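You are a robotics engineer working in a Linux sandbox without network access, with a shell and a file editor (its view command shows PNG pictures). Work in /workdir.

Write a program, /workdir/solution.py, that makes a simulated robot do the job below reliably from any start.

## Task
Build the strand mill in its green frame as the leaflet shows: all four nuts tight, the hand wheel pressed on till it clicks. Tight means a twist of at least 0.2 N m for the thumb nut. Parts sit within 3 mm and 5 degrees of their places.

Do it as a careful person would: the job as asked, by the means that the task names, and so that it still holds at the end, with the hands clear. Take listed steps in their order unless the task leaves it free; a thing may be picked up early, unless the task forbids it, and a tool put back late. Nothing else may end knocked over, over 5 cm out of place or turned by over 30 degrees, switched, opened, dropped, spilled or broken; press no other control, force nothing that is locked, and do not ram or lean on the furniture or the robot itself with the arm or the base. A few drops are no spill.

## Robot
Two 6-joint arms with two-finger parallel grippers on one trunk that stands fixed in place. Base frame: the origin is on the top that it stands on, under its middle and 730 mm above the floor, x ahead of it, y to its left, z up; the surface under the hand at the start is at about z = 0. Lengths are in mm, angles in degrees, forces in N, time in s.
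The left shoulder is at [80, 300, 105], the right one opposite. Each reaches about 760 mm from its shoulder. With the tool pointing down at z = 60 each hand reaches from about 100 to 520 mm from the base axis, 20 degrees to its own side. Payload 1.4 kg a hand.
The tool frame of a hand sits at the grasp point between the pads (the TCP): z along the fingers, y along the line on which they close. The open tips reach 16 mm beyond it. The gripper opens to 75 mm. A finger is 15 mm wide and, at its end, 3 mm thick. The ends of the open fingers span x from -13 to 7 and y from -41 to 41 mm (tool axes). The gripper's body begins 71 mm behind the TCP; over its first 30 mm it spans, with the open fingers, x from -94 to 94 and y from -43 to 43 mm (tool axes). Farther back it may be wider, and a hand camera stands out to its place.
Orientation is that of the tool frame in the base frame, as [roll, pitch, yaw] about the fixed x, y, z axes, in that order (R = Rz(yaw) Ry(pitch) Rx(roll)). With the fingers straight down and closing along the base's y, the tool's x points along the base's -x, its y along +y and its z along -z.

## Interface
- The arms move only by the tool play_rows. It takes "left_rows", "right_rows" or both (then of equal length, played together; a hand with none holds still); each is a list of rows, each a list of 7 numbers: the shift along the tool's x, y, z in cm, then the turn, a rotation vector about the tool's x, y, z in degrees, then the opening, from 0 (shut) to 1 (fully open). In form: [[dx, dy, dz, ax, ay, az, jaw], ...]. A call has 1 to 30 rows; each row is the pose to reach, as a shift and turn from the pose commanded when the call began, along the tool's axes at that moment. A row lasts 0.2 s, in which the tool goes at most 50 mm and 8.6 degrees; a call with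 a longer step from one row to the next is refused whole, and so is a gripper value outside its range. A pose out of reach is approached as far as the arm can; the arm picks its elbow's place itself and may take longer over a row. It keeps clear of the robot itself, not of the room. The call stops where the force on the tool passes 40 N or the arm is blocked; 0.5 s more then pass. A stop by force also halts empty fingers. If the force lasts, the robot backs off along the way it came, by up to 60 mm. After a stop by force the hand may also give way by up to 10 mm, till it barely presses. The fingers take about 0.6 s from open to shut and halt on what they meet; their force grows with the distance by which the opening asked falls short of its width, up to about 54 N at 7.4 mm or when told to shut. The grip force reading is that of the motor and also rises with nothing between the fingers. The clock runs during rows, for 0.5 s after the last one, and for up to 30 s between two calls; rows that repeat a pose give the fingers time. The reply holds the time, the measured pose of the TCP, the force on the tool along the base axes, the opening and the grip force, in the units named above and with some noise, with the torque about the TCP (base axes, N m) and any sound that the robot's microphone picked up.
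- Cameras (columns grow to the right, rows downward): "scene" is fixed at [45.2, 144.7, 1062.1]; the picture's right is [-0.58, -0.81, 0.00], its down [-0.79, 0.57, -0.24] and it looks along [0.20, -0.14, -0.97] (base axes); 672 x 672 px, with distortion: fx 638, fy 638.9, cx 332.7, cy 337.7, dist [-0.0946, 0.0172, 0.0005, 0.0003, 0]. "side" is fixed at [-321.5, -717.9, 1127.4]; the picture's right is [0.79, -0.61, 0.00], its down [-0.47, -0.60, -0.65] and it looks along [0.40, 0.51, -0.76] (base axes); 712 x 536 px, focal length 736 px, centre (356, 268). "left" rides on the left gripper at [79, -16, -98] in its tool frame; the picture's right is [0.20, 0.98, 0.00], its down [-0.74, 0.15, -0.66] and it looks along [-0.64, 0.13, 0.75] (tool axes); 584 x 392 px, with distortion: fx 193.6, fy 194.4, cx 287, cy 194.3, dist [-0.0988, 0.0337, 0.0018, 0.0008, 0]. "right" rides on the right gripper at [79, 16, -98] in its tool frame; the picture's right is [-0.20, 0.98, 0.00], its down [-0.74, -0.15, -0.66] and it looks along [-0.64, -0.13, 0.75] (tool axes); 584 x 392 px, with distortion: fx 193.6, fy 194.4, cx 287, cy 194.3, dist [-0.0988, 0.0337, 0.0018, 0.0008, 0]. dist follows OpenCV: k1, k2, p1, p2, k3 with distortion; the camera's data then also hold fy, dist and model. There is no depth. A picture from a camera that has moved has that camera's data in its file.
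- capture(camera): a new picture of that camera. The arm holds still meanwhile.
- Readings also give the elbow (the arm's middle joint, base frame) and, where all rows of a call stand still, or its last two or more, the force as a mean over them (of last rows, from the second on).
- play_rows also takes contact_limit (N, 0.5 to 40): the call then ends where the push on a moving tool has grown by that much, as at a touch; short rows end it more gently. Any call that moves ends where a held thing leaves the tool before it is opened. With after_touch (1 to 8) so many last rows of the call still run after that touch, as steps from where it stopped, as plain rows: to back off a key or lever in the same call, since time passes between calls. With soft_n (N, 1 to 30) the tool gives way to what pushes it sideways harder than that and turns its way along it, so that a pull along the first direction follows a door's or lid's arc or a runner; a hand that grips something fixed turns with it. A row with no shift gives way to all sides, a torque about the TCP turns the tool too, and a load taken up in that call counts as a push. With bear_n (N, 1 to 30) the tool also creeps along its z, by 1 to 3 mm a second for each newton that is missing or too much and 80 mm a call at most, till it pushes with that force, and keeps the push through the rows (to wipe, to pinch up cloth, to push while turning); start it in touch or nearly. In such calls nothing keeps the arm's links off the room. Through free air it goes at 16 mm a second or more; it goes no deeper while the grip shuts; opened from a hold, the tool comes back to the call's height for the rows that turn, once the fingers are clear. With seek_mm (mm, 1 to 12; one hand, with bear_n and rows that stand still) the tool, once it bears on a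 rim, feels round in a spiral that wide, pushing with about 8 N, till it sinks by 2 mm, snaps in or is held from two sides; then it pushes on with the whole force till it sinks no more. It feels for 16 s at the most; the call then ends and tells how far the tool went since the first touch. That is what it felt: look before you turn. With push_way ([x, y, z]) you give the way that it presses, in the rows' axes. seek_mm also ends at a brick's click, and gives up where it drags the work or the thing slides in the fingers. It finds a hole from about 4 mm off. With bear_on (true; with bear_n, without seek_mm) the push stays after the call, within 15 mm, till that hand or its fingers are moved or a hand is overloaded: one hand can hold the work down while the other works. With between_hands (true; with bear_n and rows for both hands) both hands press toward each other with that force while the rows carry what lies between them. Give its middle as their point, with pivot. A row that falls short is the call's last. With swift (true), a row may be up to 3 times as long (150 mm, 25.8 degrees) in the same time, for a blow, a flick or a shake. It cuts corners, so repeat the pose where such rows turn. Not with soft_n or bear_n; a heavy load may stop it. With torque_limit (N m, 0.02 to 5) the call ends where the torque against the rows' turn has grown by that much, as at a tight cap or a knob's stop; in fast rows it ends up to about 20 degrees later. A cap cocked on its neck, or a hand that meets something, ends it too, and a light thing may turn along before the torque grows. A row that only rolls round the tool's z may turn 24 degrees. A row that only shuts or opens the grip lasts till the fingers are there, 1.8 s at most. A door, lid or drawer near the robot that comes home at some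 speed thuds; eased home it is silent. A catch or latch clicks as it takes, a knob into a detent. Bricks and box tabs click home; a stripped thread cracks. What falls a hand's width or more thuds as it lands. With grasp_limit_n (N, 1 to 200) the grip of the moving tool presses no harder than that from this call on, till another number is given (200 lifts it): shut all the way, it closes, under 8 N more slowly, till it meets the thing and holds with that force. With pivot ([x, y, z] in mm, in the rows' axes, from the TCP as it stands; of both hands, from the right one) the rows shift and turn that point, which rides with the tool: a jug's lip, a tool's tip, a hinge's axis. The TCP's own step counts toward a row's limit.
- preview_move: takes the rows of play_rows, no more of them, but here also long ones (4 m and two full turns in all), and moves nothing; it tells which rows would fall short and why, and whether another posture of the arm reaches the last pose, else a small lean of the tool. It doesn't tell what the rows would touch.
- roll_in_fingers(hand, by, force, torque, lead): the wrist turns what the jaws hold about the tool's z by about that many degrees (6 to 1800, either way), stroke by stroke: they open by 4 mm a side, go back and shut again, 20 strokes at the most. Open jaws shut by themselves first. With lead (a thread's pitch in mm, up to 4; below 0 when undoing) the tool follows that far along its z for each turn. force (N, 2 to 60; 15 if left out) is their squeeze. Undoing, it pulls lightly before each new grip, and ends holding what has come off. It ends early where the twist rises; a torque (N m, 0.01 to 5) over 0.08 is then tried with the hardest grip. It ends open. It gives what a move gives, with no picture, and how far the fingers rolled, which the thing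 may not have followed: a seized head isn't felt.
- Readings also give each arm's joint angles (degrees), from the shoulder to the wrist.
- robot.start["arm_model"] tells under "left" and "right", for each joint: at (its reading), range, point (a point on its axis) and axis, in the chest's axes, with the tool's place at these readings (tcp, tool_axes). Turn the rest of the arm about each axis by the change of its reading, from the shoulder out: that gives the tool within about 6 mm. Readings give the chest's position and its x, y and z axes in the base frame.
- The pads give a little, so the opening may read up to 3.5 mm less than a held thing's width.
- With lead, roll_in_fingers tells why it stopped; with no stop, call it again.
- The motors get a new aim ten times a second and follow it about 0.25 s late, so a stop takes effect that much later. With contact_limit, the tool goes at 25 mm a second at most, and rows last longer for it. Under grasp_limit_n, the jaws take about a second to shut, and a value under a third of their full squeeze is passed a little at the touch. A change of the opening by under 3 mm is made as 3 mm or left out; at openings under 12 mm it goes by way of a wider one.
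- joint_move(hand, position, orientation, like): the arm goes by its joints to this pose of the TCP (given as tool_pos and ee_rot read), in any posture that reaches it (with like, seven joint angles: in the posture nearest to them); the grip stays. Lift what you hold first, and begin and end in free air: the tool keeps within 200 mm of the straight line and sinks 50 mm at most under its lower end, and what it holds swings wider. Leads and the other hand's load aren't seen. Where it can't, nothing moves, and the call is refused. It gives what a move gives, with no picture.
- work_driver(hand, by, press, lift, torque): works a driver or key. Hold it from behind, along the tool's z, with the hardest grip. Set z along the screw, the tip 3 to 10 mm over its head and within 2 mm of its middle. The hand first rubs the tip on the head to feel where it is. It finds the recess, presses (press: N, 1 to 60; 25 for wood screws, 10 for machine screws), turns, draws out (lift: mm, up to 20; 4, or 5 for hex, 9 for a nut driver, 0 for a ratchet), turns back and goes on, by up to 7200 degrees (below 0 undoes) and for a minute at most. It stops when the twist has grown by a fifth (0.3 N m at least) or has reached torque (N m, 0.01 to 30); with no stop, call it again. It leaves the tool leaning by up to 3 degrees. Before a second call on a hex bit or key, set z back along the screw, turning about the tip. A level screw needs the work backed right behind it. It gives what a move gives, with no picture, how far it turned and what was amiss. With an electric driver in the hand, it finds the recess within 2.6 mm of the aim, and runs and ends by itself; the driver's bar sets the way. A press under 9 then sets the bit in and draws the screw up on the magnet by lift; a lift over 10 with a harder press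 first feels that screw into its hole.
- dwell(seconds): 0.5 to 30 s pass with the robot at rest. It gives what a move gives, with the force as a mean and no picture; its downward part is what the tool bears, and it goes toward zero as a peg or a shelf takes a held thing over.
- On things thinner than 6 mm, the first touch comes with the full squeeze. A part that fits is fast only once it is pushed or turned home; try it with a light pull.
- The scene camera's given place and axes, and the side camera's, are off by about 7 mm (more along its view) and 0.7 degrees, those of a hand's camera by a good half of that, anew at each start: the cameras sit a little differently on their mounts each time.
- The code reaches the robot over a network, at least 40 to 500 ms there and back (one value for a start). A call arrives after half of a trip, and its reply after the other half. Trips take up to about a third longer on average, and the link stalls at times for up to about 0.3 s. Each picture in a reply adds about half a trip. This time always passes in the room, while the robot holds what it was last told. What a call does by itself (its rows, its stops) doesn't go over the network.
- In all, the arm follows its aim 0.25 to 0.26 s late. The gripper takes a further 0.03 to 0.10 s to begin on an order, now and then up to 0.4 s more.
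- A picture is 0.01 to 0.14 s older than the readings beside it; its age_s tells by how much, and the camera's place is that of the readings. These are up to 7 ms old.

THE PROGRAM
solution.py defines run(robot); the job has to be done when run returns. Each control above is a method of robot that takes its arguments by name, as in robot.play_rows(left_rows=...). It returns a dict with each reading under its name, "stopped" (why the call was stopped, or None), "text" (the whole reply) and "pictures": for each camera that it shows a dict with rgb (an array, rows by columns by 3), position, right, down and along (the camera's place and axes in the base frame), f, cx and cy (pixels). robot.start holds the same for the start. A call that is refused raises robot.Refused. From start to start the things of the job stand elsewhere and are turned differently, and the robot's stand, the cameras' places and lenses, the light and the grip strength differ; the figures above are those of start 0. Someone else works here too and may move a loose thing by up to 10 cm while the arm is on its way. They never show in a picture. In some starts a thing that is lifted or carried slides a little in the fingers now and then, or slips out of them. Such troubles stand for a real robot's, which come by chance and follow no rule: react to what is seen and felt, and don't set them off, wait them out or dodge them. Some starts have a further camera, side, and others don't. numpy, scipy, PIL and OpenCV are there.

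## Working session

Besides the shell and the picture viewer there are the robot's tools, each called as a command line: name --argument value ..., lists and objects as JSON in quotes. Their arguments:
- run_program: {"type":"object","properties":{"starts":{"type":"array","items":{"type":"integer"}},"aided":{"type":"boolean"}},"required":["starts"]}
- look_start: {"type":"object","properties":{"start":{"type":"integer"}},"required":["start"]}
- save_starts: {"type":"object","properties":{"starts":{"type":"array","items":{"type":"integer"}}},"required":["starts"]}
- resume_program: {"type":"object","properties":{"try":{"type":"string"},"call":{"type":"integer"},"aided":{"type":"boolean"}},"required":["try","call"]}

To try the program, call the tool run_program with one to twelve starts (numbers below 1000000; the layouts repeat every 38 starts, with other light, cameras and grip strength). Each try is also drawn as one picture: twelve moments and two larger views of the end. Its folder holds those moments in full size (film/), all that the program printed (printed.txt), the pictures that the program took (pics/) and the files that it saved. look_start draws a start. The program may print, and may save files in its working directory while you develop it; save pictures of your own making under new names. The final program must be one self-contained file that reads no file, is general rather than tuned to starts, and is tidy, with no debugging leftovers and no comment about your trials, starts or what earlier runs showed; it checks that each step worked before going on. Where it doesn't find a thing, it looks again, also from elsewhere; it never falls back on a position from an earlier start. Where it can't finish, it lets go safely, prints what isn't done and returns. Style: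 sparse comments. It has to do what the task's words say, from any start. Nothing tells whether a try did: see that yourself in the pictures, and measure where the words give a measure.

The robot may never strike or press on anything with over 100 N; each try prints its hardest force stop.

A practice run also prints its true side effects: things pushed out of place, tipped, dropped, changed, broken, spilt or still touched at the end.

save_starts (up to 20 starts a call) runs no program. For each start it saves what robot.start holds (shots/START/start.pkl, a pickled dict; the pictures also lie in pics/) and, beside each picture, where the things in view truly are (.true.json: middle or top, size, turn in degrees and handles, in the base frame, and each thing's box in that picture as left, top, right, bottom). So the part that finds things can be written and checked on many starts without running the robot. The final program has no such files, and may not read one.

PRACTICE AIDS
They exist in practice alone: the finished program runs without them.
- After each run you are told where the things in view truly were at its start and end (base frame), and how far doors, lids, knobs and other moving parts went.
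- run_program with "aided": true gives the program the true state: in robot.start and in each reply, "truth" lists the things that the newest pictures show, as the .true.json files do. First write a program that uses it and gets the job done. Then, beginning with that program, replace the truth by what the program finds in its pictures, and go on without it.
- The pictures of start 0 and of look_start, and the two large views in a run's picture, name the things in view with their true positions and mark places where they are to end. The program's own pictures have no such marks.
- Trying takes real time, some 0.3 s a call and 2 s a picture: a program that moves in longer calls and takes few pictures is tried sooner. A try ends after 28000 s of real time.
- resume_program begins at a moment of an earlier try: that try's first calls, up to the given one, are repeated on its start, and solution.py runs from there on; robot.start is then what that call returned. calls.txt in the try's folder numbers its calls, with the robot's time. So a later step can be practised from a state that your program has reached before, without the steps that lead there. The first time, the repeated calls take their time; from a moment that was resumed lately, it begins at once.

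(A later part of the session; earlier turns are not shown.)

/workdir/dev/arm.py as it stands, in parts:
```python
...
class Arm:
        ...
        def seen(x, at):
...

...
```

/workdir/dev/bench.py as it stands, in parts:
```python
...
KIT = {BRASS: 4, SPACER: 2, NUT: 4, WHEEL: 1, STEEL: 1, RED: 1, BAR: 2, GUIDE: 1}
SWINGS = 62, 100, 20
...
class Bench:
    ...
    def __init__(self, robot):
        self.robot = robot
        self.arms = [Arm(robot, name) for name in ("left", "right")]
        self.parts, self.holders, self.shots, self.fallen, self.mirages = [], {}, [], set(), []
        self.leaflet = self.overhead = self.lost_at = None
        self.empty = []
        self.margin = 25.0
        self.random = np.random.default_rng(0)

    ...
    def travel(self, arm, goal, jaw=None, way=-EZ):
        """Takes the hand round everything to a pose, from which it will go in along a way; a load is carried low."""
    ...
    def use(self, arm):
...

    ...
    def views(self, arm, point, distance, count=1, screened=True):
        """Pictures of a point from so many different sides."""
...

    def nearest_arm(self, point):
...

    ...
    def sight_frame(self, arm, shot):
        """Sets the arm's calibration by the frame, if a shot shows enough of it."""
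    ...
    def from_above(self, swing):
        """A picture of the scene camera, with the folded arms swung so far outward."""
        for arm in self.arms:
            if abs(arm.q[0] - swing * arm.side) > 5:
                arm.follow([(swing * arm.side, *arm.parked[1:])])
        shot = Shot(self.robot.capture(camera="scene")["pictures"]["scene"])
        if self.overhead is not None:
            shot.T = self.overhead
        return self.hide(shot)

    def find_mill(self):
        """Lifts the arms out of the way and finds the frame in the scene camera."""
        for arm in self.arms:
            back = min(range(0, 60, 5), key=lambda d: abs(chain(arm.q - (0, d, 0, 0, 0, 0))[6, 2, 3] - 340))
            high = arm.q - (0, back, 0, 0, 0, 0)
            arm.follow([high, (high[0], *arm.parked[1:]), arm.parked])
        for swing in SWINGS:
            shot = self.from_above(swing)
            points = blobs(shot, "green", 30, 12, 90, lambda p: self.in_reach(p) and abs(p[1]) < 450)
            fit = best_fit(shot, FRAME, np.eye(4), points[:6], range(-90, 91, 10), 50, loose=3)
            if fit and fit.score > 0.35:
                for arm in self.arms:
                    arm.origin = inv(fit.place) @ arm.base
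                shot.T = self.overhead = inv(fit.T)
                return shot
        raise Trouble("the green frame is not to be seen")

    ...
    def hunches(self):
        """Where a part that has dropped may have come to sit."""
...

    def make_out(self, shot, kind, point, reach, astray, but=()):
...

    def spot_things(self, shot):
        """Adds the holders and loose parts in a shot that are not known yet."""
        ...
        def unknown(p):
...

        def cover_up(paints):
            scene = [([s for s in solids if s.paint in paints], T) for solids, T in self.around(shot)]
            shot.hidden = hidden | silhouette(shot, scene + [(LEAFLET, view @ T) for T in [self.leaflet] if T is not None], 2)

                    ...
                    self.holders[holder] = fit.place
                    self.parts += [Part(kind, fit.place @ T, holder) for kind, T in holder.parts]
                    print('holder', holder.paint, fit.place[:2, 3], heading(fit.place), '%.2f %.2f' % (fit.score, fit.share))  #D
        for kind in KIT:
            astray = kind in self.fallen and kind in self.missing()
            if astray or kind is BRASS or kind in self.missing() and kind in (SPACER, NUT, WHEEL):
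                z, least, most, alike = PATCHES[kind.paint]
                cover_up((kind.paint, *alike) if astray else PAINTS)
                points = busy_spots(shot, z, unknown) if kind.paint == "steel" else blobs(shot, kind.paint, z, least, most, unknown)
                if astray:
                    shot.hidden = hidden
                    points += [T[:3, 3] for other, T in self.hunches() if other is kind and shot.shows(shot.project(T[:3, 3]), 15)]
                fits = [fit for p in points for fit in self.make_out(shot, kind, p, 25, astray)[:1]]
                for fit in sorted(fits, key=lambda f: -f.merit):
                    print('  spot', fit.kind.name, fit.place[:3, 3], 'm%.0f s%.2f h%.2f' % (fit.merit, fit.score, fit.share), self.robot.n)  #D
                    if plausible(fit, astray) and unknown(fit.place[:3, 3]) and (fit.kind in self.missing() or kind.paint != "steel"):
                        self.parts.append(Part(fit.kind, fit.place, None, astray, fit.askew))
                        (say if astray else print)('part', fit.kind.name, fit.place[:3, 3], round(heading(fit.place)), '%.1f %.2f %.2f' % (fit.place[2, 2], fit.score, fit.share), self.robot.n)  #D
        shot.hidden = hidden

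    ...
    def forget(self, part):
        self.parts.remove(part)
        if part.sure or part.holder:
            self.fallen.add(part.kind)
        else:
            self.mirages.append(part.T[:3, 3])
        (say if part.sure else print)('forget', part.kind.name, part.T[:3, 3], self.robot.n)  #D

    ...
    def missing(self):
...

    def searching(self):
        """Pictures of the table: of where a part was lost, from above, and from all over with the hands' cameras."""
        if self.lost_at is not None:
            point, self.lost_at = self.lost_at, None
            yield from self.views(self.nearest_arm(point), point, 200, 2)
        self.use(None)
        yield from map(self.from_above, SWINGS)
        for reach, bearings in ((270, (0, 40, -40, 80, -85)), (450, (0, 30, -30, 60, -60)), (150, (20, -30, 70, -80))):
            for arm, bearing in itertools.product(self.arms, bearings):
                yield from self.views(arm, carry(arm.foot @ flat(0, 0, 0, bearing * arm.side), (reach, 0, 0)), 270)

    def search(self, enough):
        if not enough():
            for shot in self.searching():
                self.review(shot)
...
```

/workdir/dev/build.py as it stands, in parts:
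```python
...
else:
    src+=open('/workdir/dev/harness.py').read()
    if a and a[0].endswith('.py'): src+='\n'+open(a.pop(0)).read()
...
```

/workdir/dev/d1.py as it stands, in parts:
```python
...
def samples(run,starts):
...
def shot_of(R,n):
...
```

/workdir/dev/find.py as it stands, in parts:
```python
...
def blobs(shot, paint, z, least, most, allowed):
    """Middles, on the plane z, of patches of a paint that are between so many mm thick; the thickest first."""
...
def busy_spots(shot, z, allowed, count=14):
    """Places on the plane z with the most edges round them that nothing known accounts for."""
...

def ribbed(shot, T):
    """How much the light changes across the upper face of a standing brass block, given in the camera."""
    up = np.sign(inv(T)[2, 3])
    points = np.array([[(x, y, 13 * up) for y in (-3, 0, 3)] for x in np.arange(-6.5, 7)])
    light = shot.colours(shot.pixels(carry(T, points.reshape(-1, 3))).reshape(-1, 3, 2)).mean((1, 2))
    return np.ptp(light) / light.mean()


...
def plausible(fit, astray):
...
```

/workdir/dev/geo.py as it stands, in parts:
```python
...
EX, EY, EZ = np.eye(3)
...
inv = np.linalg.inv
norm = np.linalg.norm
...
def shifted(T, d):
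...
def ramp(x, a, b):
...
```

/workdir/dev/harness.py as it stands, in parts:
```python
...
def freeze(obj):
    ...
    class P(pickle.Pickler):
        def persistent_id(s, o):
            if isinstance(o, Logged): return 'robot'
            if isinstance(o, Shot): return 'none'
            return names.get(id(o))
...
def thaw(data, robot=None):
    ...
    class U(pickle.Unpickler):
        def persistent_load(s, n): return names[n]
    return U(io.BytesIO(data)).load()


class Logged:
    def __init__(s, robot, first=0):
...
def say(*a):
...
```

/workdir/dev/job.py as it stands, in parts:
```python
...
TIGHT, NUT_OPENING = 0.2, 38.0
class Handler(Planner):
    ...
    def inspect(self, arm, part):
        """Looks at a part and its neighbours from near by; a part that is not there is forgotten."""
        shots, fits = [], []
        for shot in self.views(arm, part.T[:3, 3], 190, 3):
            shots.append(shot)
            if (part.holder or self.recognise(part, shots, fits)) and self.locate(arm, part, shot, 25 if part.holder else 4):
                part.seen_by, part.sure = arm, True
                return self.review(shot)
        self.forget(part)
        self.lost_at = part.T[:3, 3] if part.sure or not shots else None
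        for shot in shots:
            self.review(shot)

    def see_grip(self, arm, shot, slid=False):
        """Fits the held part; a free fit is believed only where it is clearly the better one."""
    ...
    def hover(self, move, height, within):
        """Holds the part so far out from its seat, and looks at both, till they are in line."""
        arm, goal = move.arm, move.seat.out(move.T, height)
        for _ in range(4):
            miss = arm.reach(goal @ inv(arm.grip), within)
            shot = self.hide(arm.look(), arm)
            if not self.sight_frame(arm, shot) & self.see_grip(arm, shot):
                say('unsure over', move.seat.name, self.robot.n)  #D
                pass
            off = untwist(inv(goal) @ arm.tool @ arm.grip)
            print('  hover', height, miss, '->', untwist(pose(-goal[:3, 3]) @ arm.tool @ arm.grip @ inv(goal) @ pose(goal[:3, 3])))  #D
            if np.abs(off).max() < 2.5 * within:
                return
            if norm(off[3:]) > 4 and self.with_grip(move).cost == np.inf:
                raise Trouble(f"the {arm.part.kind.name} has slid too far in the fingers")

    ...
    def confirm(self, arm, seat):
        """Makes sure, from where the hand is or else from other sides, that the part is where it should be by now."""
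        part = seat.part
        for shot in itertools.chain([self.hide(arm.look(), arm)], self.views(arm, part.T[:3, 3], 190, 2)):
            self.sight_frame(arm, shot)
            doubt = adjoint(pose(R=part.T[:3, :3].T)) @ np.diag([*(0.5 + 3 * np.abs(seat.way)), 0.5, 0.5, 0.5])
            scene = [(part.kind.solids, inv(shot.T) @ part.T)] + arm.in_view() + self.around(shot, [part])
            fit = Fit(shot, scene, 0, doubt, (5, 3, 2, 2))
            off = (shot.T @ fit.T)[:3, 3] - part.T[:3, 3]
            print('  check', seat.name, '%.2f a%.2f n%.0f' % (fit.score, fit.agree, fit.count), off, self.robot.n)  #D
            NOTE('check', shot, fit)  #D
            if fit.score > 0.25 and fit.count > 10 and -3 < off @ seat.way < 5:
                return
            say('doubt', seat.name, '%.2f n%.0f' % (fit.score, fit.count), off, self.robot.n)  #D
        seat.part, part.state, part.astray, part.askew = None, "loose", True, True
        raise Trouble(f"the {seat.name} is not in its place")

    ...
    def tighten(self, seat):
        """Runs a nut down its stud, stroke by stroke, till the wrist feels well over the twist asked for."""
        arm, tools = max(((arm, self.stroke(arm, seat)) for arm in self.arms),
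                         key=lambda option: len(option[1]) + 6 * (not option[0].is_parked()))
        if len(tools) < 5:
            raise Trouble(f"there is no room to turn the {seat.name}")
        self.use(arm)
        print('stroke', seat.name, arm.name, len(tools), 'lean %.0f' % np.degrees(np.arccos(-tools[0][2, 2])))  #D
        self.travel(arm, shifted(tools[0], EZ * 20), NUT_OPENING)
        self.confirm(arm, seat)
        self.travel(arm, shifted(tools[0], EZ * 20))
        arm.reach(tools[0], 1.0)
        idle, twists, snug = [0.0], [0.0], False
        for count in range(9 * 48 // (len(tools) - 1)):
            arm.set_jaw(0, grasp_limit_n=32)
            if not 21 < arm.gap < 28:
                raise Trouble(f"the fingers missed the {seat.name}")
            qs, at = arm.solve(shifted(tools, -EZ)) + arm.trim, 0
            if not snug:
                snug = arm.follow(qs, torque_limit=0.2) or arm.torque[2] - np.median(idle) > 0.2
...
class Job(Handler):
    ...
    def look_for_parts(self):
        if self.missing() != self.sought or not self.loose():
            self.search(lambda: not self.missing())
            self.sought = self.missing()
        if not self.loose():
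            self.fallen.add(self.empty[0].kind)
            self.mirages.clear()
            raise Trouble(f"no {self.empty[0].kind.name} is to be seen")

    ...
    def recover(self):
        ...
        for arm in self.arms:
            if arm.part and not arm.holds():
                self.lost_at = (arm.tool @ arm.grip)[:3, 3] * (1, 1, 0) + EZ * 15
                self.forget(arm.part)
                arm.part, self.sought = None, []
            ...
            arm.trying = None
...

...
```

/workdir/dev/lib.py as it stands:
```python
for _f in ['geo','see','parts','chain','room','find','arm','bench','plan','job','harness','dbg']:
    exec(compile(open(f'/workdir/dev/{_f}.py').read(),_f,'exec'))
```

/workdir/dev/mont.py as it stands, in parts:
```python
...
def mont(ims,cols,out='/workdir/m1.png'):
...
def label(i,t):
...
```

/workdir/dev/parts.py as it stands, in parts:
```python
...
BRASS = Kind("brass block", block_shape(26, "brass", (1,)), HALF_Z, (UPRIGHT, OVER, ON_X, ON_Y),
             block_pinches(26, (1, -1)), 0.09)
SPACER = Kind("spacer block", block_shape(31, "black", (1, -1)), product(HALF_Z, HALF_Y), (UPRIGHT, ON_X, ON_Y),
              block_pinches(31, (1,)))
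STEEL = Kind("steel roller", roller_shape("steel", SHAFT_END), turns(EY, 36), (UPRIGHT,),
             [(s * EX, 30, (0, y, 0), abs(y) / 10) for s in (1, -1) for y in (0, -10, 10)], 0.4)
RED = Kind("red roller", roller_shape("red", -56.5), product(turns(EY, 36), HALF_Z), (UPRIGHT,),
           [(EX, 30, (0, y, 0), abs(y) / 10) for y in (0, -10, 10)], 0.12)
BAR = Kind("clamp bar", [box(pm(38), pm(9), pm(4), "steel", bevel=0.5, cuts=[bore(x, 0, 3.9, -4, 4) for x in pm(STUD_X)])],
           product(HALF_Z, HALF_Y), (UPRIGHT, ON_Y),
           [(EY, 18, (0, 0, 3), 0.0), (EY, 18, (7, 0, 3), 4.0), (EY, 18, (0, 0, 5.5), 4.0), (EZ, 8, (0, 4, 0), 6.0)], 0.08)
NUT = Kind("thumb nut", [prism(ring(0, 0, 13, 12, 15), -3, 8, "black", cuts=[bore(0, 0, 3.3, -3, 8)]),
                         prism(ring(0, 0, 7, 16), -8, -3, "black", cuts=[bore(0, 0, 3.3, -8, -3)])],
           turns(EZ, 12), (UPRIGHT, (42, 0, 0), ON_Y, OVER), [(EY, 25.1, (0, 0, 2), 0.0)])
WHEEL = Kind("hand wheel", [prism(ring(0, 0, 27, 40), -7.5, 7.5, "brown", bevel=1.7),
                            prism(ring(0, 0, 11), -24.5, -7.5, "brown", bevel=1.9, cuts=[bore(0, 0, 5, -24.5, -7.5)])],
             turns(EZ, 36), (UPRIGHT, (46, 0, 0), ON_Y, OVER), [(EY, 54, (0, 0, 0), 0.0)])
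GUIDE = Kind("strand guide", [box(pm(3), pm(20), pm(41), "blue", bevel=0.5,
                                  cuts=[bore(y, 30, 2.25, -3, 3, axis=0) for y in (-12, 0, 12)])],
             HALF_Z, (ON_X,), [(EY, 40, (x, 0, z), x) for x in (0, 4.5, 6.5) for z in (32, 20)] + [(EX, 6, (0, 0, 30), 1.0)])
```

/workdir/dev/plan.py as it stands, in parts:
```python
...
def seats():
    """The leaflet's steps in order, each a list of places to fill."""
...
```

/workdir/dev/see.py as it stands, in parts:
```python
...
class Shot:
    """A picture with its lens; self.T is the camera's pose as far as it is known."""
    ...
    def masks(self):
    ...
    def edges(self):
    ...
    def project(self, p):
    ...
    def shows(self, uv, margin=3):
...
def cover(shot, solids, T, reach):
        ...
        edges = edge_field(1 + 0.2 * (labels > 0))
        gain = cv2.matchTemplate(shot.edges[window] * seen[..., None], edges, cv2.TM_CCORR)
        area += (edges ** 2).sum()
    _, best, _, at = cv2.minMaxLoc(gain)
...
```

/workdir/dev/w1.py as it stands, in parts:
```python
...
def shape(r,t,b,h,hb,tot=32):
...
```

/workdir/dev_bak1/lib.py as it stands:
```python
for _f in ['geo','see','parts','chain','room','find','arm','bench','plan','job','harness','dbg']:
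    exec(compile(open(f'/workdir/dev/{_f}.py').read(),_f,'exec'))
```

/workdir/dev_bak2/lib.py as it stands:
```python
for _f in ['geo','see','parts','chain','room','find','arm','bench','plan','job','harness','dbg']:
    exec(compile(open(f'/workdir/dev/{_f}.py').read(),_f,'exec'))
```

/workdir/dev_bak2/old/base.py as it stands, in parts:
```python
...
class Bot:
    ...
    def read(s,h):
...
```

```bash
cd /workdir/dev; python3 - <<'E'
def sub(f,a,b,cnt=1):
    s=open(f).read(); assert s.count(a)>=1,(f,a); assert cnt!=1 or s.count(a)==1,(f,a,s.count(a)); open(f,'w').write(s.replace(a,b))
J='job.py'
sub(J,'''        self.travel(arm, shifted(tools[0], EZ * 20))
''','''        self.travel(arm, shifted(tools[0], EZ * 20), NUT_OPENING)
''')
sub(J,'-3 < off @ seat.way < 5:','-3 < off @ seat.way < 4 + seat.stop:')
sub(J,'''            if not self.sight_frame(arm, shot) & self.see_grip(arm, shot):
                say('unsure over', move.seat.name, self.robot.n)  #D
                pass
''','''            seen = self.sight_frame(arm, shot), self.see_grip(arm, shot)
            if not all(seen): say('unsure over', move.seat.name, seen, self.robot.n)  #D
''')
E
cat > d3.py <<'E'
exec(open('/workdir/dev/d1.py').read().split("if __name__")[0])
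KN={'brass':BRASS,'spacer':SPACER,'steel':STEEL,'red':RED,'clamp':BAR,'nut':NUT,'wheel':WHEEL,'guide':GUIDE}
import builtins
for R,st,word,tr,ns,(name,at,p) in samples(24,range(9,15)):
    if word not in sys.argv[1:] or not tr:continue
    kind=KN[word];builtins.print(st,word,p.round(),tr[0]['tilt'],tr[0]['foot_top_z'])
    for n in ns:
        j,arm,shot=shot_of(R,n);t=time.time()
        j.lost_at=None;j.empty=[s for step in seats() for s in step if s.kind is kind][:2];j.mirages=[];j.fallen={kind}
        for q in j.parts:q.astray=q.askew=q.sure=False
        for k in KIT:KIT[k]=sum(q.kind is k for q in j.parts)+(k is kind)
        lines=[]
        print=say=lambda *a:lines.append(a)
        j.spot_things(shot)
        builtins.print('   ',n,'%.1fs'%(time.time()-t),' | '.join('%s d%.0f %s'%(a[1][:3],norm(a[2][:2]-p[:2]),a[3]) for a in lines if a[0]=='  spot' and a[1]==kind.name)[:150],'=>',[(a[1][:3],round(norm(a[2][:2]-p[:2]))) for a in lines if a[0]=='part'])
E
timeout 550 python3 d3.py clamp steel
```

```text
9 clamp [42. 31. 16.] 0 [12.0, 20.0]
    83 5.3s cla d349 m20 s0.36 h0.39 | cla d199 m12 s0.41 h0.23 | cla d483 m11 s0.30 h0.39 | cla d15 m7 s0.40 h0.30 | cla d127 m4 s0.44 h0.17 | cla d248 m4 s0.45  => [('cla', 349)]
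9 clamp [ 11.  53. 133.] 0 [129.0, 137.0]
    112 5.3s cla d15 m51 s0.79 h0.92 | cla d373 m20 s0.36 h0.37 | cla d528 m13 s0.33 h0.48 | cla d37 m13 s0.71 h0.76 | cla d289 m6 s0.21 h0.33 | cla d110 m3 s0.44  => [('cla', 15)]
9 steel [ 56. 132.  15.] 91 [-7.0, 38.0]
    183 4.0s ste d25 m26 s0.33 h0.70 | ste d339 m21 s0.29 h0.39 | ste d319 m15 s0.24 h0.39 | ste d537 m9 s0.19 h0.53 | ste d472 m8 s0.20 h0.14 | ste d456 m5 s0.25  => [('ste', 25)]
    185 5.7s ste d336 m16 s0.46 h0.40 | ste d9 m14 s0.18 h0.44 | ste d123 m14 s0.21 h0.35 | ste d49 m10 s0.16 h0.45 | ste d204 m6 s0.31 h0.35 | ste d94 m5 s0.20 h0 => [('ste', 9)]
    187 4.9s ste d132 m18 s0.25 h0.24 | ste d43 m17 s0.19 h0.32 | ste d21 m10 s0.16 h0.47 | ste d61 m1 s0.13 h0.44 | ste d106 m0 s0.07 h0.06 | ste d154 m0 s0.02 h0 => []
    189 3.5s ste d145 m12 s0.18 h0.33 | ste d24 m11 s0.16 h0.51 | ste d84 m11 s0.18 h0.25 | ste d24 m11 s0.22 h0.30 | ste d66 m7 s0.19 h0.56 | ste d117 m0 s0.02 h0 => [('ste', 66)]
10 clamp [  18. -221.   18.] 0 [14.0, 22.0]
    67 5.8s cla d14 m40 s0.60 h0.52 | cla d14 m40 s0.60 h0.52 | cla d14 m40 s0.60 h0.52 | cla d14 m40 s0.60 h0.52 | cla d228 m23 s0.36 h0.38 | cla d413 m14 s0.33  => [('cla', 14)]
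    69 6.4s cla d17 m56 s0.60 h0.75 | cla d17 m35 s0.40 h0.71 | cla d17 m35 s0.40 h0.71 | cla d17 m35 s0.40 h0.71 | cla d232 m25 s0.40 h0.43 | cla d220 m15 s0.39  => [('cla', 17)]
    71 6.5s cla d13 m62 s0.56 h0.48 | cla d13 m62 s0.56 h0.48 | cla d13 m62 s0.56 h0.48 | cla d13 m62 s0.56 h0.48 | cla d13 m62 s0.56 h0.48 | cla d13 m62 s0.56 h0 => [('cla', 13)]
    73 9.0s cla d14 m95 s0.57 h0.69 | cla d14 m95 s0.57 h0.69 | cla d14 m95 s0.57 h0.69 | cla d14 m95 s0.57 h0.69 | cla d14 m95 s0.57 h0.69 | cla d14 m95 s0.57 h0 => [('cla', 14)]
10 clamp [ 125. -175.    4.] 0 [0.0, 8.0]
    92 5.9s cla d102 m28 s0.49 h0.65 | cla d102 m28 s0.49 h0.65 | cla d102 m28 s0.49 h0.65 | cla d102 m28 s0.49 h0.65 | cla d102 m28 s0.49 h0.65 | cla d155 m23 s0 => [('cla', 102)]
    94 4.0s cla d13 m48 s0.48 h0.66 | cla d13 m48 s0.48 h0.66 | cla d102 m40 s0.58 h0.78 | cla d102 m40 s0.58 h0.78 | cla d135 m27 s0.34 h0.31 | cla d152 m0 s0.00 => [('cla', 13)]
    96 5.1s cla d13 m38 s0.37 h0.60 | cla d13 m38 s0.37 h0.60 | cla d102 m28 s0.48 h0.66 | cla d102 m28 s0.48 h0.66 | cla d146 m22 s0.43 h0.44 | cla d276 m1 s0.21 => [('cla', 13)]
    98 4.4s cla d14 m40 s0.37 h0.51 | cla d14 m35 s0.38 h0.52 | cla d102 m25 s0.35 h0.57 | cla d102 m25 s0.35 h0.57 | cla d102 m25 s0.35 h0.57 | cla d112 m13 s0.2 => [('cla', 14)]
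10 steel [-91. 320.  25.] 90 [7.0, 43.0]
    173 4.0s ste d17 m42 s0.43 h0.55 | ste d17 m42 s0.43 h0.55 | ste d17 m42 s0.43 h0.55 | ste d533 m10 s0.21 h0.34 | ste d656 m8 s0.20 h0.23 | ste d364 m8 s0.20 h => [('ste', 17)]
    175 3.9s ste d20 m70 s0.42 h0.64 | ste d20 m70 s0.42 h0.64 | ste d20 m70 s0.42 h0.64 | ste d20 m70 s0.42 h0.64 | ste d20 m70 s0.42 h0.64 | ste d20 m70 s0.42 h0 => [('ste', 20)]
    177 4.6s ste d21 m60 s0.41 h0.77 | ste d21 m60 s0.41 h0.77 | ste d21 m60 s0.41 h0.77 | ste d21 m60 s0.41 h0.77 | ste d291 m12 s0.21 h0.56 | ste d205 m11 s0.22  => [('ste', 21)]
    179 4.1s ste d19 m86 s0.42 h0.71 | ste d19 m86 s0.42 h0.71 | ste d19 m86 s0.42 h0.71 | ste d19 m86 s0.42 h0.71 | ste d19 m86 s0.42 h0.71 | ste d330 m1 s0.25 h0 => [('ste', 19)]
11 clamp [  19. -149.   18.] 0 [14.0, 22.0]
    69 6.1s cla d67 m30 s0.46 h0.59 | cla d67 m30 s0.46 h0.59 | cla d535 m18 s0.28 h0.35 | cla d225 m12 s0.34 h0.38 | cla d416 m10 s0.26 h0.20 | cla d509 m7 s0.82 => [('cla', 67)]
    71 6.6s cla d66 m32 s0.45 h0.32 | cla d69 m28 s0.41 h0.60 | cla d69 m27 s0.37 h0.61 | cla d15 m26 s0.67 h0.73 | cla d157 m17 s0.30 h0.30 | cla d153 m15 s0.28  => [('cla', 69)]
    73 7.7s cla d66 m59 s0.51 h0.72 | cla d66 m59 s0.51 h0.72 | cla d66 m59 s0.51 h0.72 | cla d66 m59 s0.51 h0.72 | cla d66 m59 s0.51 h0.72 | cla d164 m25 s0.36 h => [('cla', 66)]
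    75 5.9s cla d66 m42 s0.49 h0.64 | cla d16 m38 s0.72 h0.69 | cla d64 m26 s0.33 h0.20 | cla d161 m23 s0.35 h0.37 | cla d77 m20 s0.34 h0.42 | cla d77 m20 s0.34 h => [('cla', 66)]
11 clamp [ -73. -126.    4.] 0 [0.0, 8.0]
    95 5.5s cla d14 m27 s0.39 h0.75 | cla d14 m27 s0.39 h0.75 | cla d141 m25 s0.56 h0.48 | cla d139 m25 s0.43 h0.66 | cla d139 m25 s0.43 h0.66 | cla d458 m18 s0.2 => [('cla', 14)]
    97 7.4s cla d139 m44 s0.61 h0.38 | cla d139 m44 s0.61 h0.38 | cla d139 m44 s0.61 h0.38 | cla d14 m42 s0.39 h0.57 | cla d17 m35 s0.35 h0.75 | cla d243 m16 s0.3 => [('cla', 139)]
    99 5.9s cla d16 m37 s0.33 h0.70 | cla d15 m30 s0.29 h0.64 | cla d144 m20 s0.37 h0.36 | cla d144 m20 s0.37 h0.36 | cla d144 m20 s0.37 h0.36 | cla d144 m20 s0.3 => [('cla', 16)]
    101 5.3s cla d138 m48 s0.67 h0.44 | cla d138 m48 s0.67 h0.44 | cla d138 m48 s0.67 h0.44 | cla d14 m36 s0.35 h0.48 | cla d21 m36 s0.32 h0.55 | cla d17 m28 s0.30 => [('cla', 14)]
11 steel [-89. 333.  25.] 90 [7.0, 43.0]
    165 4.4s ste d9 m79 s0.69 h0.66 | ste d9 m79 s0.69 h0.66 | ste d9 m79 s0.69 h0.66 | ste d249 m16 s0.22 h0.22 | ste d487 m10 s0.25 h0.35 | ste d466 m10 s0.19 h0 => [('ste', 9)]
    167 5.5s ste d10 m143 s0.71 h0.66 | ste d10 m143 s0.71 h0.66 | ste d10 m143 s0.71 h0.66 | ste d10 m143 s0.71 h0.66 | ste d10 m143 s0.71 h0.66 | ste d10 m143 s0 => [('ste', 10)]
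    169 5.3s ste d9 m144 s0.74 h0.72 | ste d9 m144 s0.74 h0.72 | ste d9 m144 s0.74 h0.72 | ste d9 m144 s0.74 h0.72 | ste d9 m144 s0.74 h0.72 | ste d9 m144 s0.74 h0 => [('ste', 9)]
    171 6.6s ste d9 m177 s0.71 h0.74 | ste d9 m177 s0.71 h0.74 | ste d9 m177 s0.71 h0.74 | ste d9 m177 s0.71 h0.74 | ste d9 m177 s0.71 h0.74 | ste d9 m177 s0.71 h0 => [('ste', 9)]
13 clamp [  24. -185.   18.] 0 [14.0, 22.0]
    68 4.6s cla d20 m22 s0.67 h0.55 | cla d21 m20 s0.67 h0.55 | cla d340 m15 s0.30 h0.31 | cla d360 m13 s0.35 h0.32 | cla d380 m12 s0.23 h0.54 | cla d709 m12 s0.2 => [('cla', 20)]
    70 8.1s cla d17 m64 s0.66 h0.55 | cla d18 m61 s0.66 h0.55 | cla d28 m48 s0.51 h0.34 | cla d27 m31 s0.34 h0.21 | cla d301 m15 s0.32 h0.24 | cla d314 m14 s0.33  => [('cla', 17)]
    72 6.1s cla d13 m23 s0.38 h0.51 | cla d250 m23 s0.42 h0.25 | cla d189 m22 s0.51 h0.41 | cla d17 m21 s0.49 h0.62 | cla d14 m18 s0.42 h0.28 | cla d121 m2 s0.21  => [('cla', 13)]
    74 9.3s cla d19 m77 s0.60 h0.76 | cla d20 m54 s0.54 h0.66 | cla d35 m37 s0.72 h0.59 | cla d28 m25 s0.30 h0.28 | cla d29 m23 s0.58 h0.72 | cla d30 m16 s0.37 h0 => [('cla', 19)]
13 clamp [-22. -16.  21.] 90 [12.0, 30.0]
    93 5.1s cla d194 m25 s0.63 h0.56 | cla d194 m25 s0.63 h0.56 | cla d244 m14 s0.28 h0.34 | cla d303 m13 s0.35 h0.33 | cla d275 m13 s0.37 h0.25 | cla d330 m11 s0 => [('cla', 194)]
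    95 7.3s cla d213 m17 s0.39 h0.31 | cla d216 m17 s0.70 h0.30 | cla d39 m12 s0.35 h0.09 | cla d202 m8 s0.25 h0.19 | cla d202 m8 s0.25 h0.19 | cla d202 m8 s0.25  => [('cla', 263)]
    97 5.7s cla d87 m19 s0.30 h0.21 | cla d222 m14 s0.34 h0.28 | cla d200 m10 s0.36 h0.30 | cla d66 m8 s0.23 h0.20 | cla d66 m8 s0.23 h0.20 | cla d303 m3 s0.16 h0 => []
    99 4.9s cla d91 m11 s0.34 h0.19 | cla d248 m11 s0.71 h0.64 | cla d156 m9 s0.32 h0.24 | cla d65 m6 s0.22 h0.19 | cla d65 m6 s0.22 h0.19 | cla d66 m1 s0.15 h0.1 => [('cla', 58)]
13 steel [ 16. 220.  15.] 90 [-3.0, 34.0]
    170 3.8s ste d5 m26 s0.29 h0.64 | ste d198 m19 s0.25 h0.35 | ste d209 m13 s0.19 h0.45 | ste d458 m10 s0.17 h0.49 | ste d408 m9 s0.19 h0.41 | ste d263 m8 s0.17  => [('ste', 5)]
    172 4.6s ste d9 m23 s0.33 h0.54 | ste d192 m19 s0.30 h0.38 | ste d124 m18 s0.21 h0.27 | ste d85 m12 s0.18 h0.41 | ste d35 m2 s0.14 h0.22 | ste d358 m1 s0.26 h0 => [('ste', 9)]
    174 7.7s ste d109 m20 s0.25 h0.27 | ste d100 m17 s0.24 h0.23 | ste d216 m16 s0.25 h0.31 | ste d24 m7 s0.15 h0.43 | ste d267 m6 s0.16 h0.41 | ste d162 m5 s0.21  => []
    176 5.7s ste d126 m14 s0.19 h0.22 | ste d112 m13 s0.23 h0.18 | ste d122 m10 s0.17 h0.15 | ste d146 m3 s0.17 h0.25 | ste d108 m3 s0.18 h0.52 | ste d17 m2 s0.14  => [('ste', 108)]
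14 clamp [  32. -212.   18.] 0 [14.0, 22.0]
    66 6.8s cla d2 m70 s0.87 h0.99 | cla d2 m70 s0.87 h0.99 | cla d2 m70 s0.87 h0.99 | cla d170 m25 s0.61 h0.47 | cla d268 m25 s0.59 h0.51 | cla d128 m12 s0.42 h0 => [('cla', 2)]
    68 5.9s cla d180 m25 s0.39 h0.29 | cla d206 m11 s0.36 h0.53 | cla d6 m5 s0.17 h0.50 | cla d6 m5 s0.17 h0.50 | cla d6 m5 s0.17 h0.50 | cla d6 m5 s0.17 h0.50 |  => [('cla', 206)]
    70 6.7s cla d2 m53 s0.53 h0.63 | cla d2 m53 s0.53 h0.63 | cla d2 m53 s0.53 h0.63 | cla d2 m53 s0.53 h0.63 | cla d2 m53 s0.53 h0.63 | cla d177 m21 s0.38 h0.31  => [('cla', 2)]
    72 5.1s cla d207 m10 s0.36 h0.52 | cla d180 m10 s0.22 h0.22 | cla d9 m8 s0.20 h0.52 | cla d9 m8 s0.20 h0.52 | cla d9 m8 s0.20 h0.52 | cla d9 m8 s0.20 h0.52 |  => [('cla', 207)]
14 clamp [ 129. -217.    4.] 180 [0.0, 8.0]
    93 6.1s cla d98 m56 s0.87 h0.97 | cla d99 m46 s0.86 h0.92 | cla d99 m46 s0.86 h0.92 | cla d99 m46 s0.86 h0.92 | cla d2 m40 s0.48 h0.81 | cla d2 m40 s0.48 h0.8 => [('cla', 98)]
    95 5.5s cla d7 m31 s0.32 h0.52 | cla d97 m20 s0.29 h0.38 | cla d97 m20 s0.29 h0.38 | cla d97 m20 s0.29 h0.38 | cla d97 m20 s0.29 h0.38 | cla d97 m20 s0.29 h0. => [('cla', 7)]
    97 4.5s cla d115 m43 s0.43 h0.49 | cla d148 m39 s0.65 h0.66 | cla d98 m26 s0.29 h0.43 | cla d98 m26 s0.29 h0.43 | cla d98 m26 s0.29 h0.43 | cla d98 m26 s0.29  => [('cla', 98)]
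    99 6.3s cla d114 m26 s0.33 h0.26 | cla d107 m18 s0.38 h0.40 | cla d104 m15 s0.21 h0.19 | cla d104 m15 s0.21 h0.19 | cla d104 m15 s0.21 h0.19 | cla d104 m15 s0 => [('cla', 107)]
14 steel [-205. -157.   15.] 90 [-2.0, 32.0]
    168 4.6s ste d11 m26 s0.30 h0.63 | ste d503 m23 s0.26 h0.47 | ste d391 m20 s0.24 h0.39 | ste d333 m5 s0.16 h0.28 | ste d371 m3 s0.15 h0.35 | ste d346 m3 s0.14  => [('ste', 11)]
    170 2.9s ste d11 m18 s0.19 h0.55 | ste d11 m8 s0.15 h0.40 | ste d258 m1 s0.26 h0.15 | ste d19 m1 s0.12 h0.41 | ste d119 m0 s0.02 h0.28 | ste d123 m0 s0.03 h0.3 => [('ste', 11)]
    172 2.8s ste d11 m12 s0.16 h0.54 | ste d129 m7 s0.16 h0.28 | ste d55 m6 s0.14 h0.40 | ste d12 m0 s0.08 h0.32 | ste d133 m0 s0.08 h0.34 | ste d51 m0 s0.06 h0.07 => []
    174 3.0s ste d11 m44 s0.26 h0.61 | ste d131 m3 s0.17 h0.30 | ste d35 m2 s0.13 h0.35 | ste d9 m0 s0.08 h0.34 | ste d130 m0 s0.01 h0.17 | ste d70 m0 s0.02 h0.03  => [('ste', 11)]
```

```bash
cd /workdir/dev; cat > d4.py <<'E'
exec(open('/workdir/dev/d1.py').read().split("if __name__")[0])
ims=[]
for R,st,word,tr,ns,(name,at,p) in samples(24,range(9,15)):
    if word not in sys.argv[1:] or not tr:continue
    prev=[n for n,(nm,k,r) in R.log.items() if nm=='capture' and k['camera']=='scene' and n<ns[0]][-1]
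    j,arm,shot=shot_of(R,ns[0]);ref=Shot(R.pic(prev))
    d=cv2.GaussianBlur(shot.rgb-ref.rgb,(0,0),0.8)
    d=np.abs(d).max(2)
    im=cv2.cvtColor(np.clip(d*900,0,255).astype(np.uint8),cv2.COLOR_GRAY2BGR)
    uv=shot.project(p).round().astype(int)
    x,y=np.clip(uv,64,672-64)
    ims+= [label(cv2.resize(R.pic(ns[0])['rgb'][y-64:y+64,x-64:x+64,::-1],None,fx=1.5,fy=1.5),f'{st} {word}'),cv2.resize(im[y-64:y+64,x-64:x+64],None,fx=1.5,fy=1.5)]
mont(ims,8)
E
python3 d4.py clamp steel
```

```text
(no output)
```

View /workdir/m1.png

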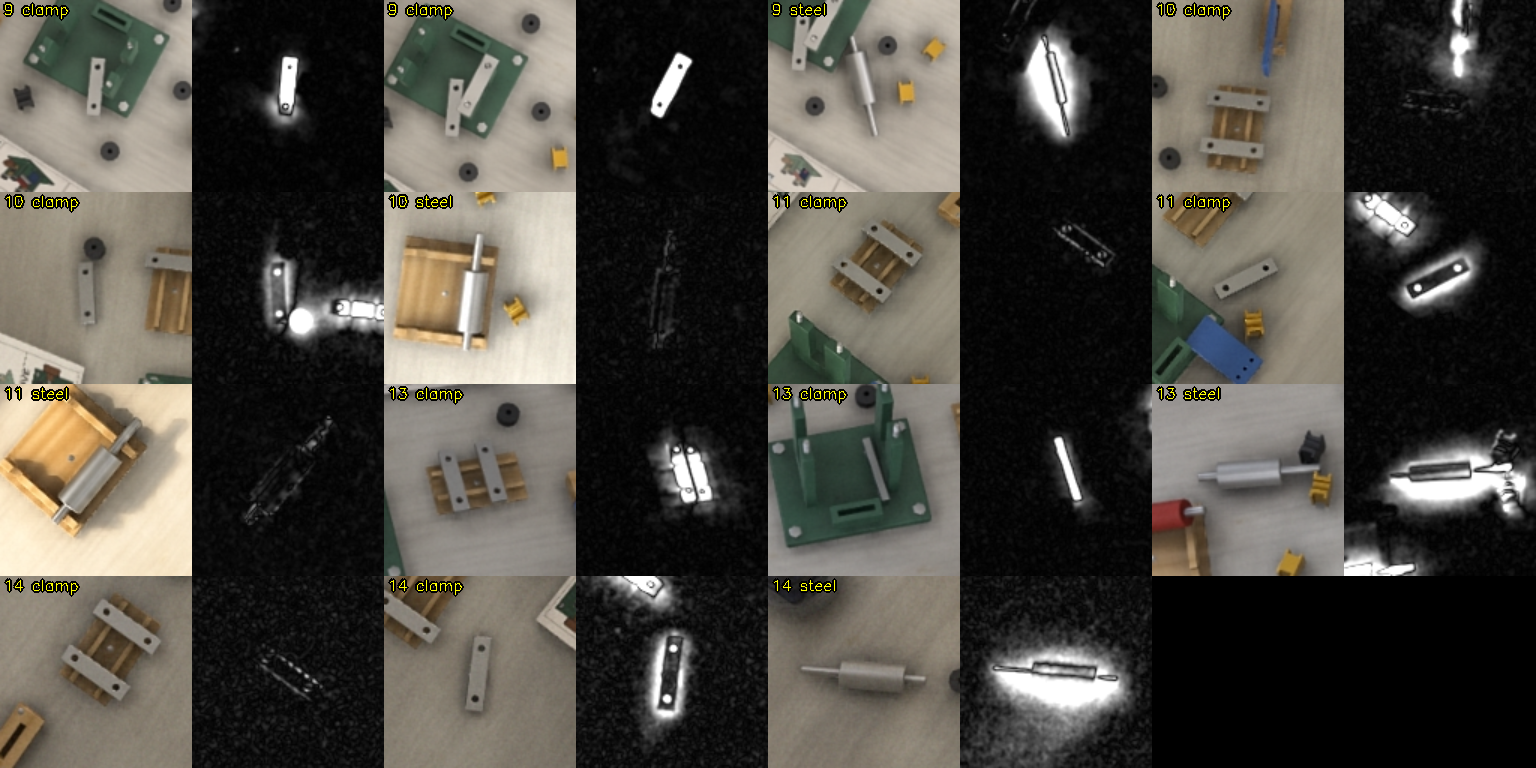

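```bash
cd /workdir/dev; cat > ed.py <<'E'
def sub(f,a,b,cnt=1):
    s=open(f).read(); assert s.count(a)>=1,(f,a); assert cnt!=1 or s.count(a)==1,(f,a,s.count(a)); open(f,'w').write(s.replace(a,b))
def between(f,a,b,new):
    s=open(f).read(); i=s.index(a); j=s.index(b,i) if b else len(s); open(f,'w').write(s[:i]+new+s[j:])
E
python3 - <<'E'
from ed import *
B='bench.py'
sub('see.py','''        gain = cv2.matchTemplate(shot.edges[window] * seen[..., None], edges, cv2.TM_CCORR)
''','''        grey = cv2.matchTemplate(shot.masks["steel"][window], np.float32(labels > 0), cv2.TM_CCORR) / ((labels > 0).sum() + 1)
        gain = cv2.matchTemplate(shot.edges[window] * seen[..., None], edges, cv2.TM_CCORR) * ramp(grey, 0.2, 0.7)
''')
sub('find.py','''def ribbed(''','''def unchanged(shot, earlier):
    """Where two shots of a fixed camera both show the same, for some way round."""
    change = np.abs(cv2.GaussianBlur(shot.rgb - earlier.rgb, (0, 0), 1)).max(2) > 0.1
    return cv2.dilate(np.uint8(change | shot.hidden | earlier.hidden), np.ones((13, 13), np.uint8)) == 0


def ribbed(''')
sub(B,'''self.leaflet = self.overhead = self.lost_at = None''','''self.leaflet = self.overhead = self.lost_at = self.still = None''')
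sub(B,'''        def cover_up(paints):''','''        def new(p):
            uv = self.overhead.project(p)
            still = self.lost_at is not None and self.still is not None and self.overhead.shows(uv) and self.still[int(uv[1]), int(uv[0])]
            return unknown(p) and not still

        def cover_up(paints):''')
between(B,'''                points = busy_spots(''','''                for fit in sorted(fits''','''                allowed = new if astray else unknown
                points = busy_spots(shot, z, allowed) if kind.paint == "steel" else blobs(shot, kind.paint, z, least, most, allowed)
                homes = [T[:3, 3] for other, T in self.hunches() if astray and other is kind and shot.shows(shot.project(T[:3, 3]), 15)]
                shot.hidden = hidden if astray else shot.hidden
                fits = [fit for p in points + homes for fit in self.make_out(shot, kind, p, 25, astray)[:1]]
''')
sub(B,'''                    if plausible(fit, astray) and unknown(fit.place[:3, 3]) and (fit.kind in self.missing() or kind.paint != "steel"):
''','''                    at = fit.place[:3, 3]
                    possible = allowed(at) or unknown(at) and any(norm(at - home) < 10 for home in homes)
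                    if possible and plausible(fit, astray) and (fit.kind in self.missing() or kind.paint != "steel"):
''')
sub(B,'''            shot.T = self.overhead
''','''            shot.T = self.overhead.T
''')
sub(B,'''                shot.T = self.overhead = inv(fit.T)
''','''                shot.T, self.overhead = inv(fit.T), shot
''')
between(B,'''        if self.lost_at is not None:
            point, self''','''        for reach, bearings''','''        self.use(None)
        shot = self.from_above(SWINGS[0])
        self.still = unchanged(shot, self.overhead)
        yield shot
        if self.lost_at is not None:
            yield from self.views(self.nearest_arm(self.lost_at), self.lost_at, 200, 2)
            self.use(None)
        yield from map(self.from_above, SWINGS[1:])
''')
J='job.py'
sub(J,'''                part.seen_by, part.sure = arm, True
''','''                part.seen_by, part.sure = arm, True
                self.lost_at = self.lost_at if self.missing() or not part.astray else None
''')
sub(J,'''        self.lost_at = part.T[:3, 3] if part.sure or not shots else None
''','')
sub(B,'''            self.fallen.add(part.kind)
        else:''','''            self.fallen.add(part.kind)
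            self.lost_at, self.still = part.T[:3, 3] * (1, 1, 0) + EZ * 15, None
        else:''')
sub(J,'''                self.lost_at = (arm.tool @ arm.grip)[:3, 3] * (1, 1, 0) + EZ * 15
''','''                arm.part.T = arm.tool @ arm.grip
''')
sub(J,'''            self.mirages.clear()
''','''            self.mirages, self.lost_at = [], None
''')
sub('harness.py',"if isinstance(o, Shot): return 'none'","if isinstance(o, Shot) and o is not getattr(obj, 'overhead', None): return 'none'\n            if isinstance(o, Shot): return ('shot', cv2.imencode('.png', np.uint8(np.clip(o.rgb * 128, 0, 255)))[1], np.packbits(o.hidden), {k: v for k, v in o.__dict__.items() if k in ('T', 'focal', 'centre', 'dist', 'size')}) if KEEP else 'none'")
sub('harness.py',"        def persistent_load(s, n): return names[n]","""        def persistent_load(s, n):
            if isinstance(n, str): return names[n]
            o = Shot.__new__(Shot); o.__dict__.update(n[3]); o.rgb = np.float32(cv2.imdecode(n[1], -1)) / 128
            o.hidden = np.unpackbits(n[2])[:o.rgb[..., 0].size].reshape(o.rgb.shape[:2]) > 0
            return o""")
E
grep -n "KEEP\|CHECK" harness.py build.py dbg.py
```

```text
harness.py:27:            if isinstance(o, Shot): return ('shot', cv2.imencode('.png', np.uint8(np.clip(o.rgb * 128, 0, 255)))[1], np.packbits(o.hidden), {k: v for k, v in o.__dict__.items() if k in ('T', 'focal', 'centre', 'dist', 'size')}) if KEEP else 'none'
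harness.py:84:CHECK = {}
harness.py:88:    CHECK[job.robot.n] = tag, freeze(job)
harness.py:151:    pickle.dump((LOG, NOTES, CHECK), open('log.pkl', 'wb'))
```

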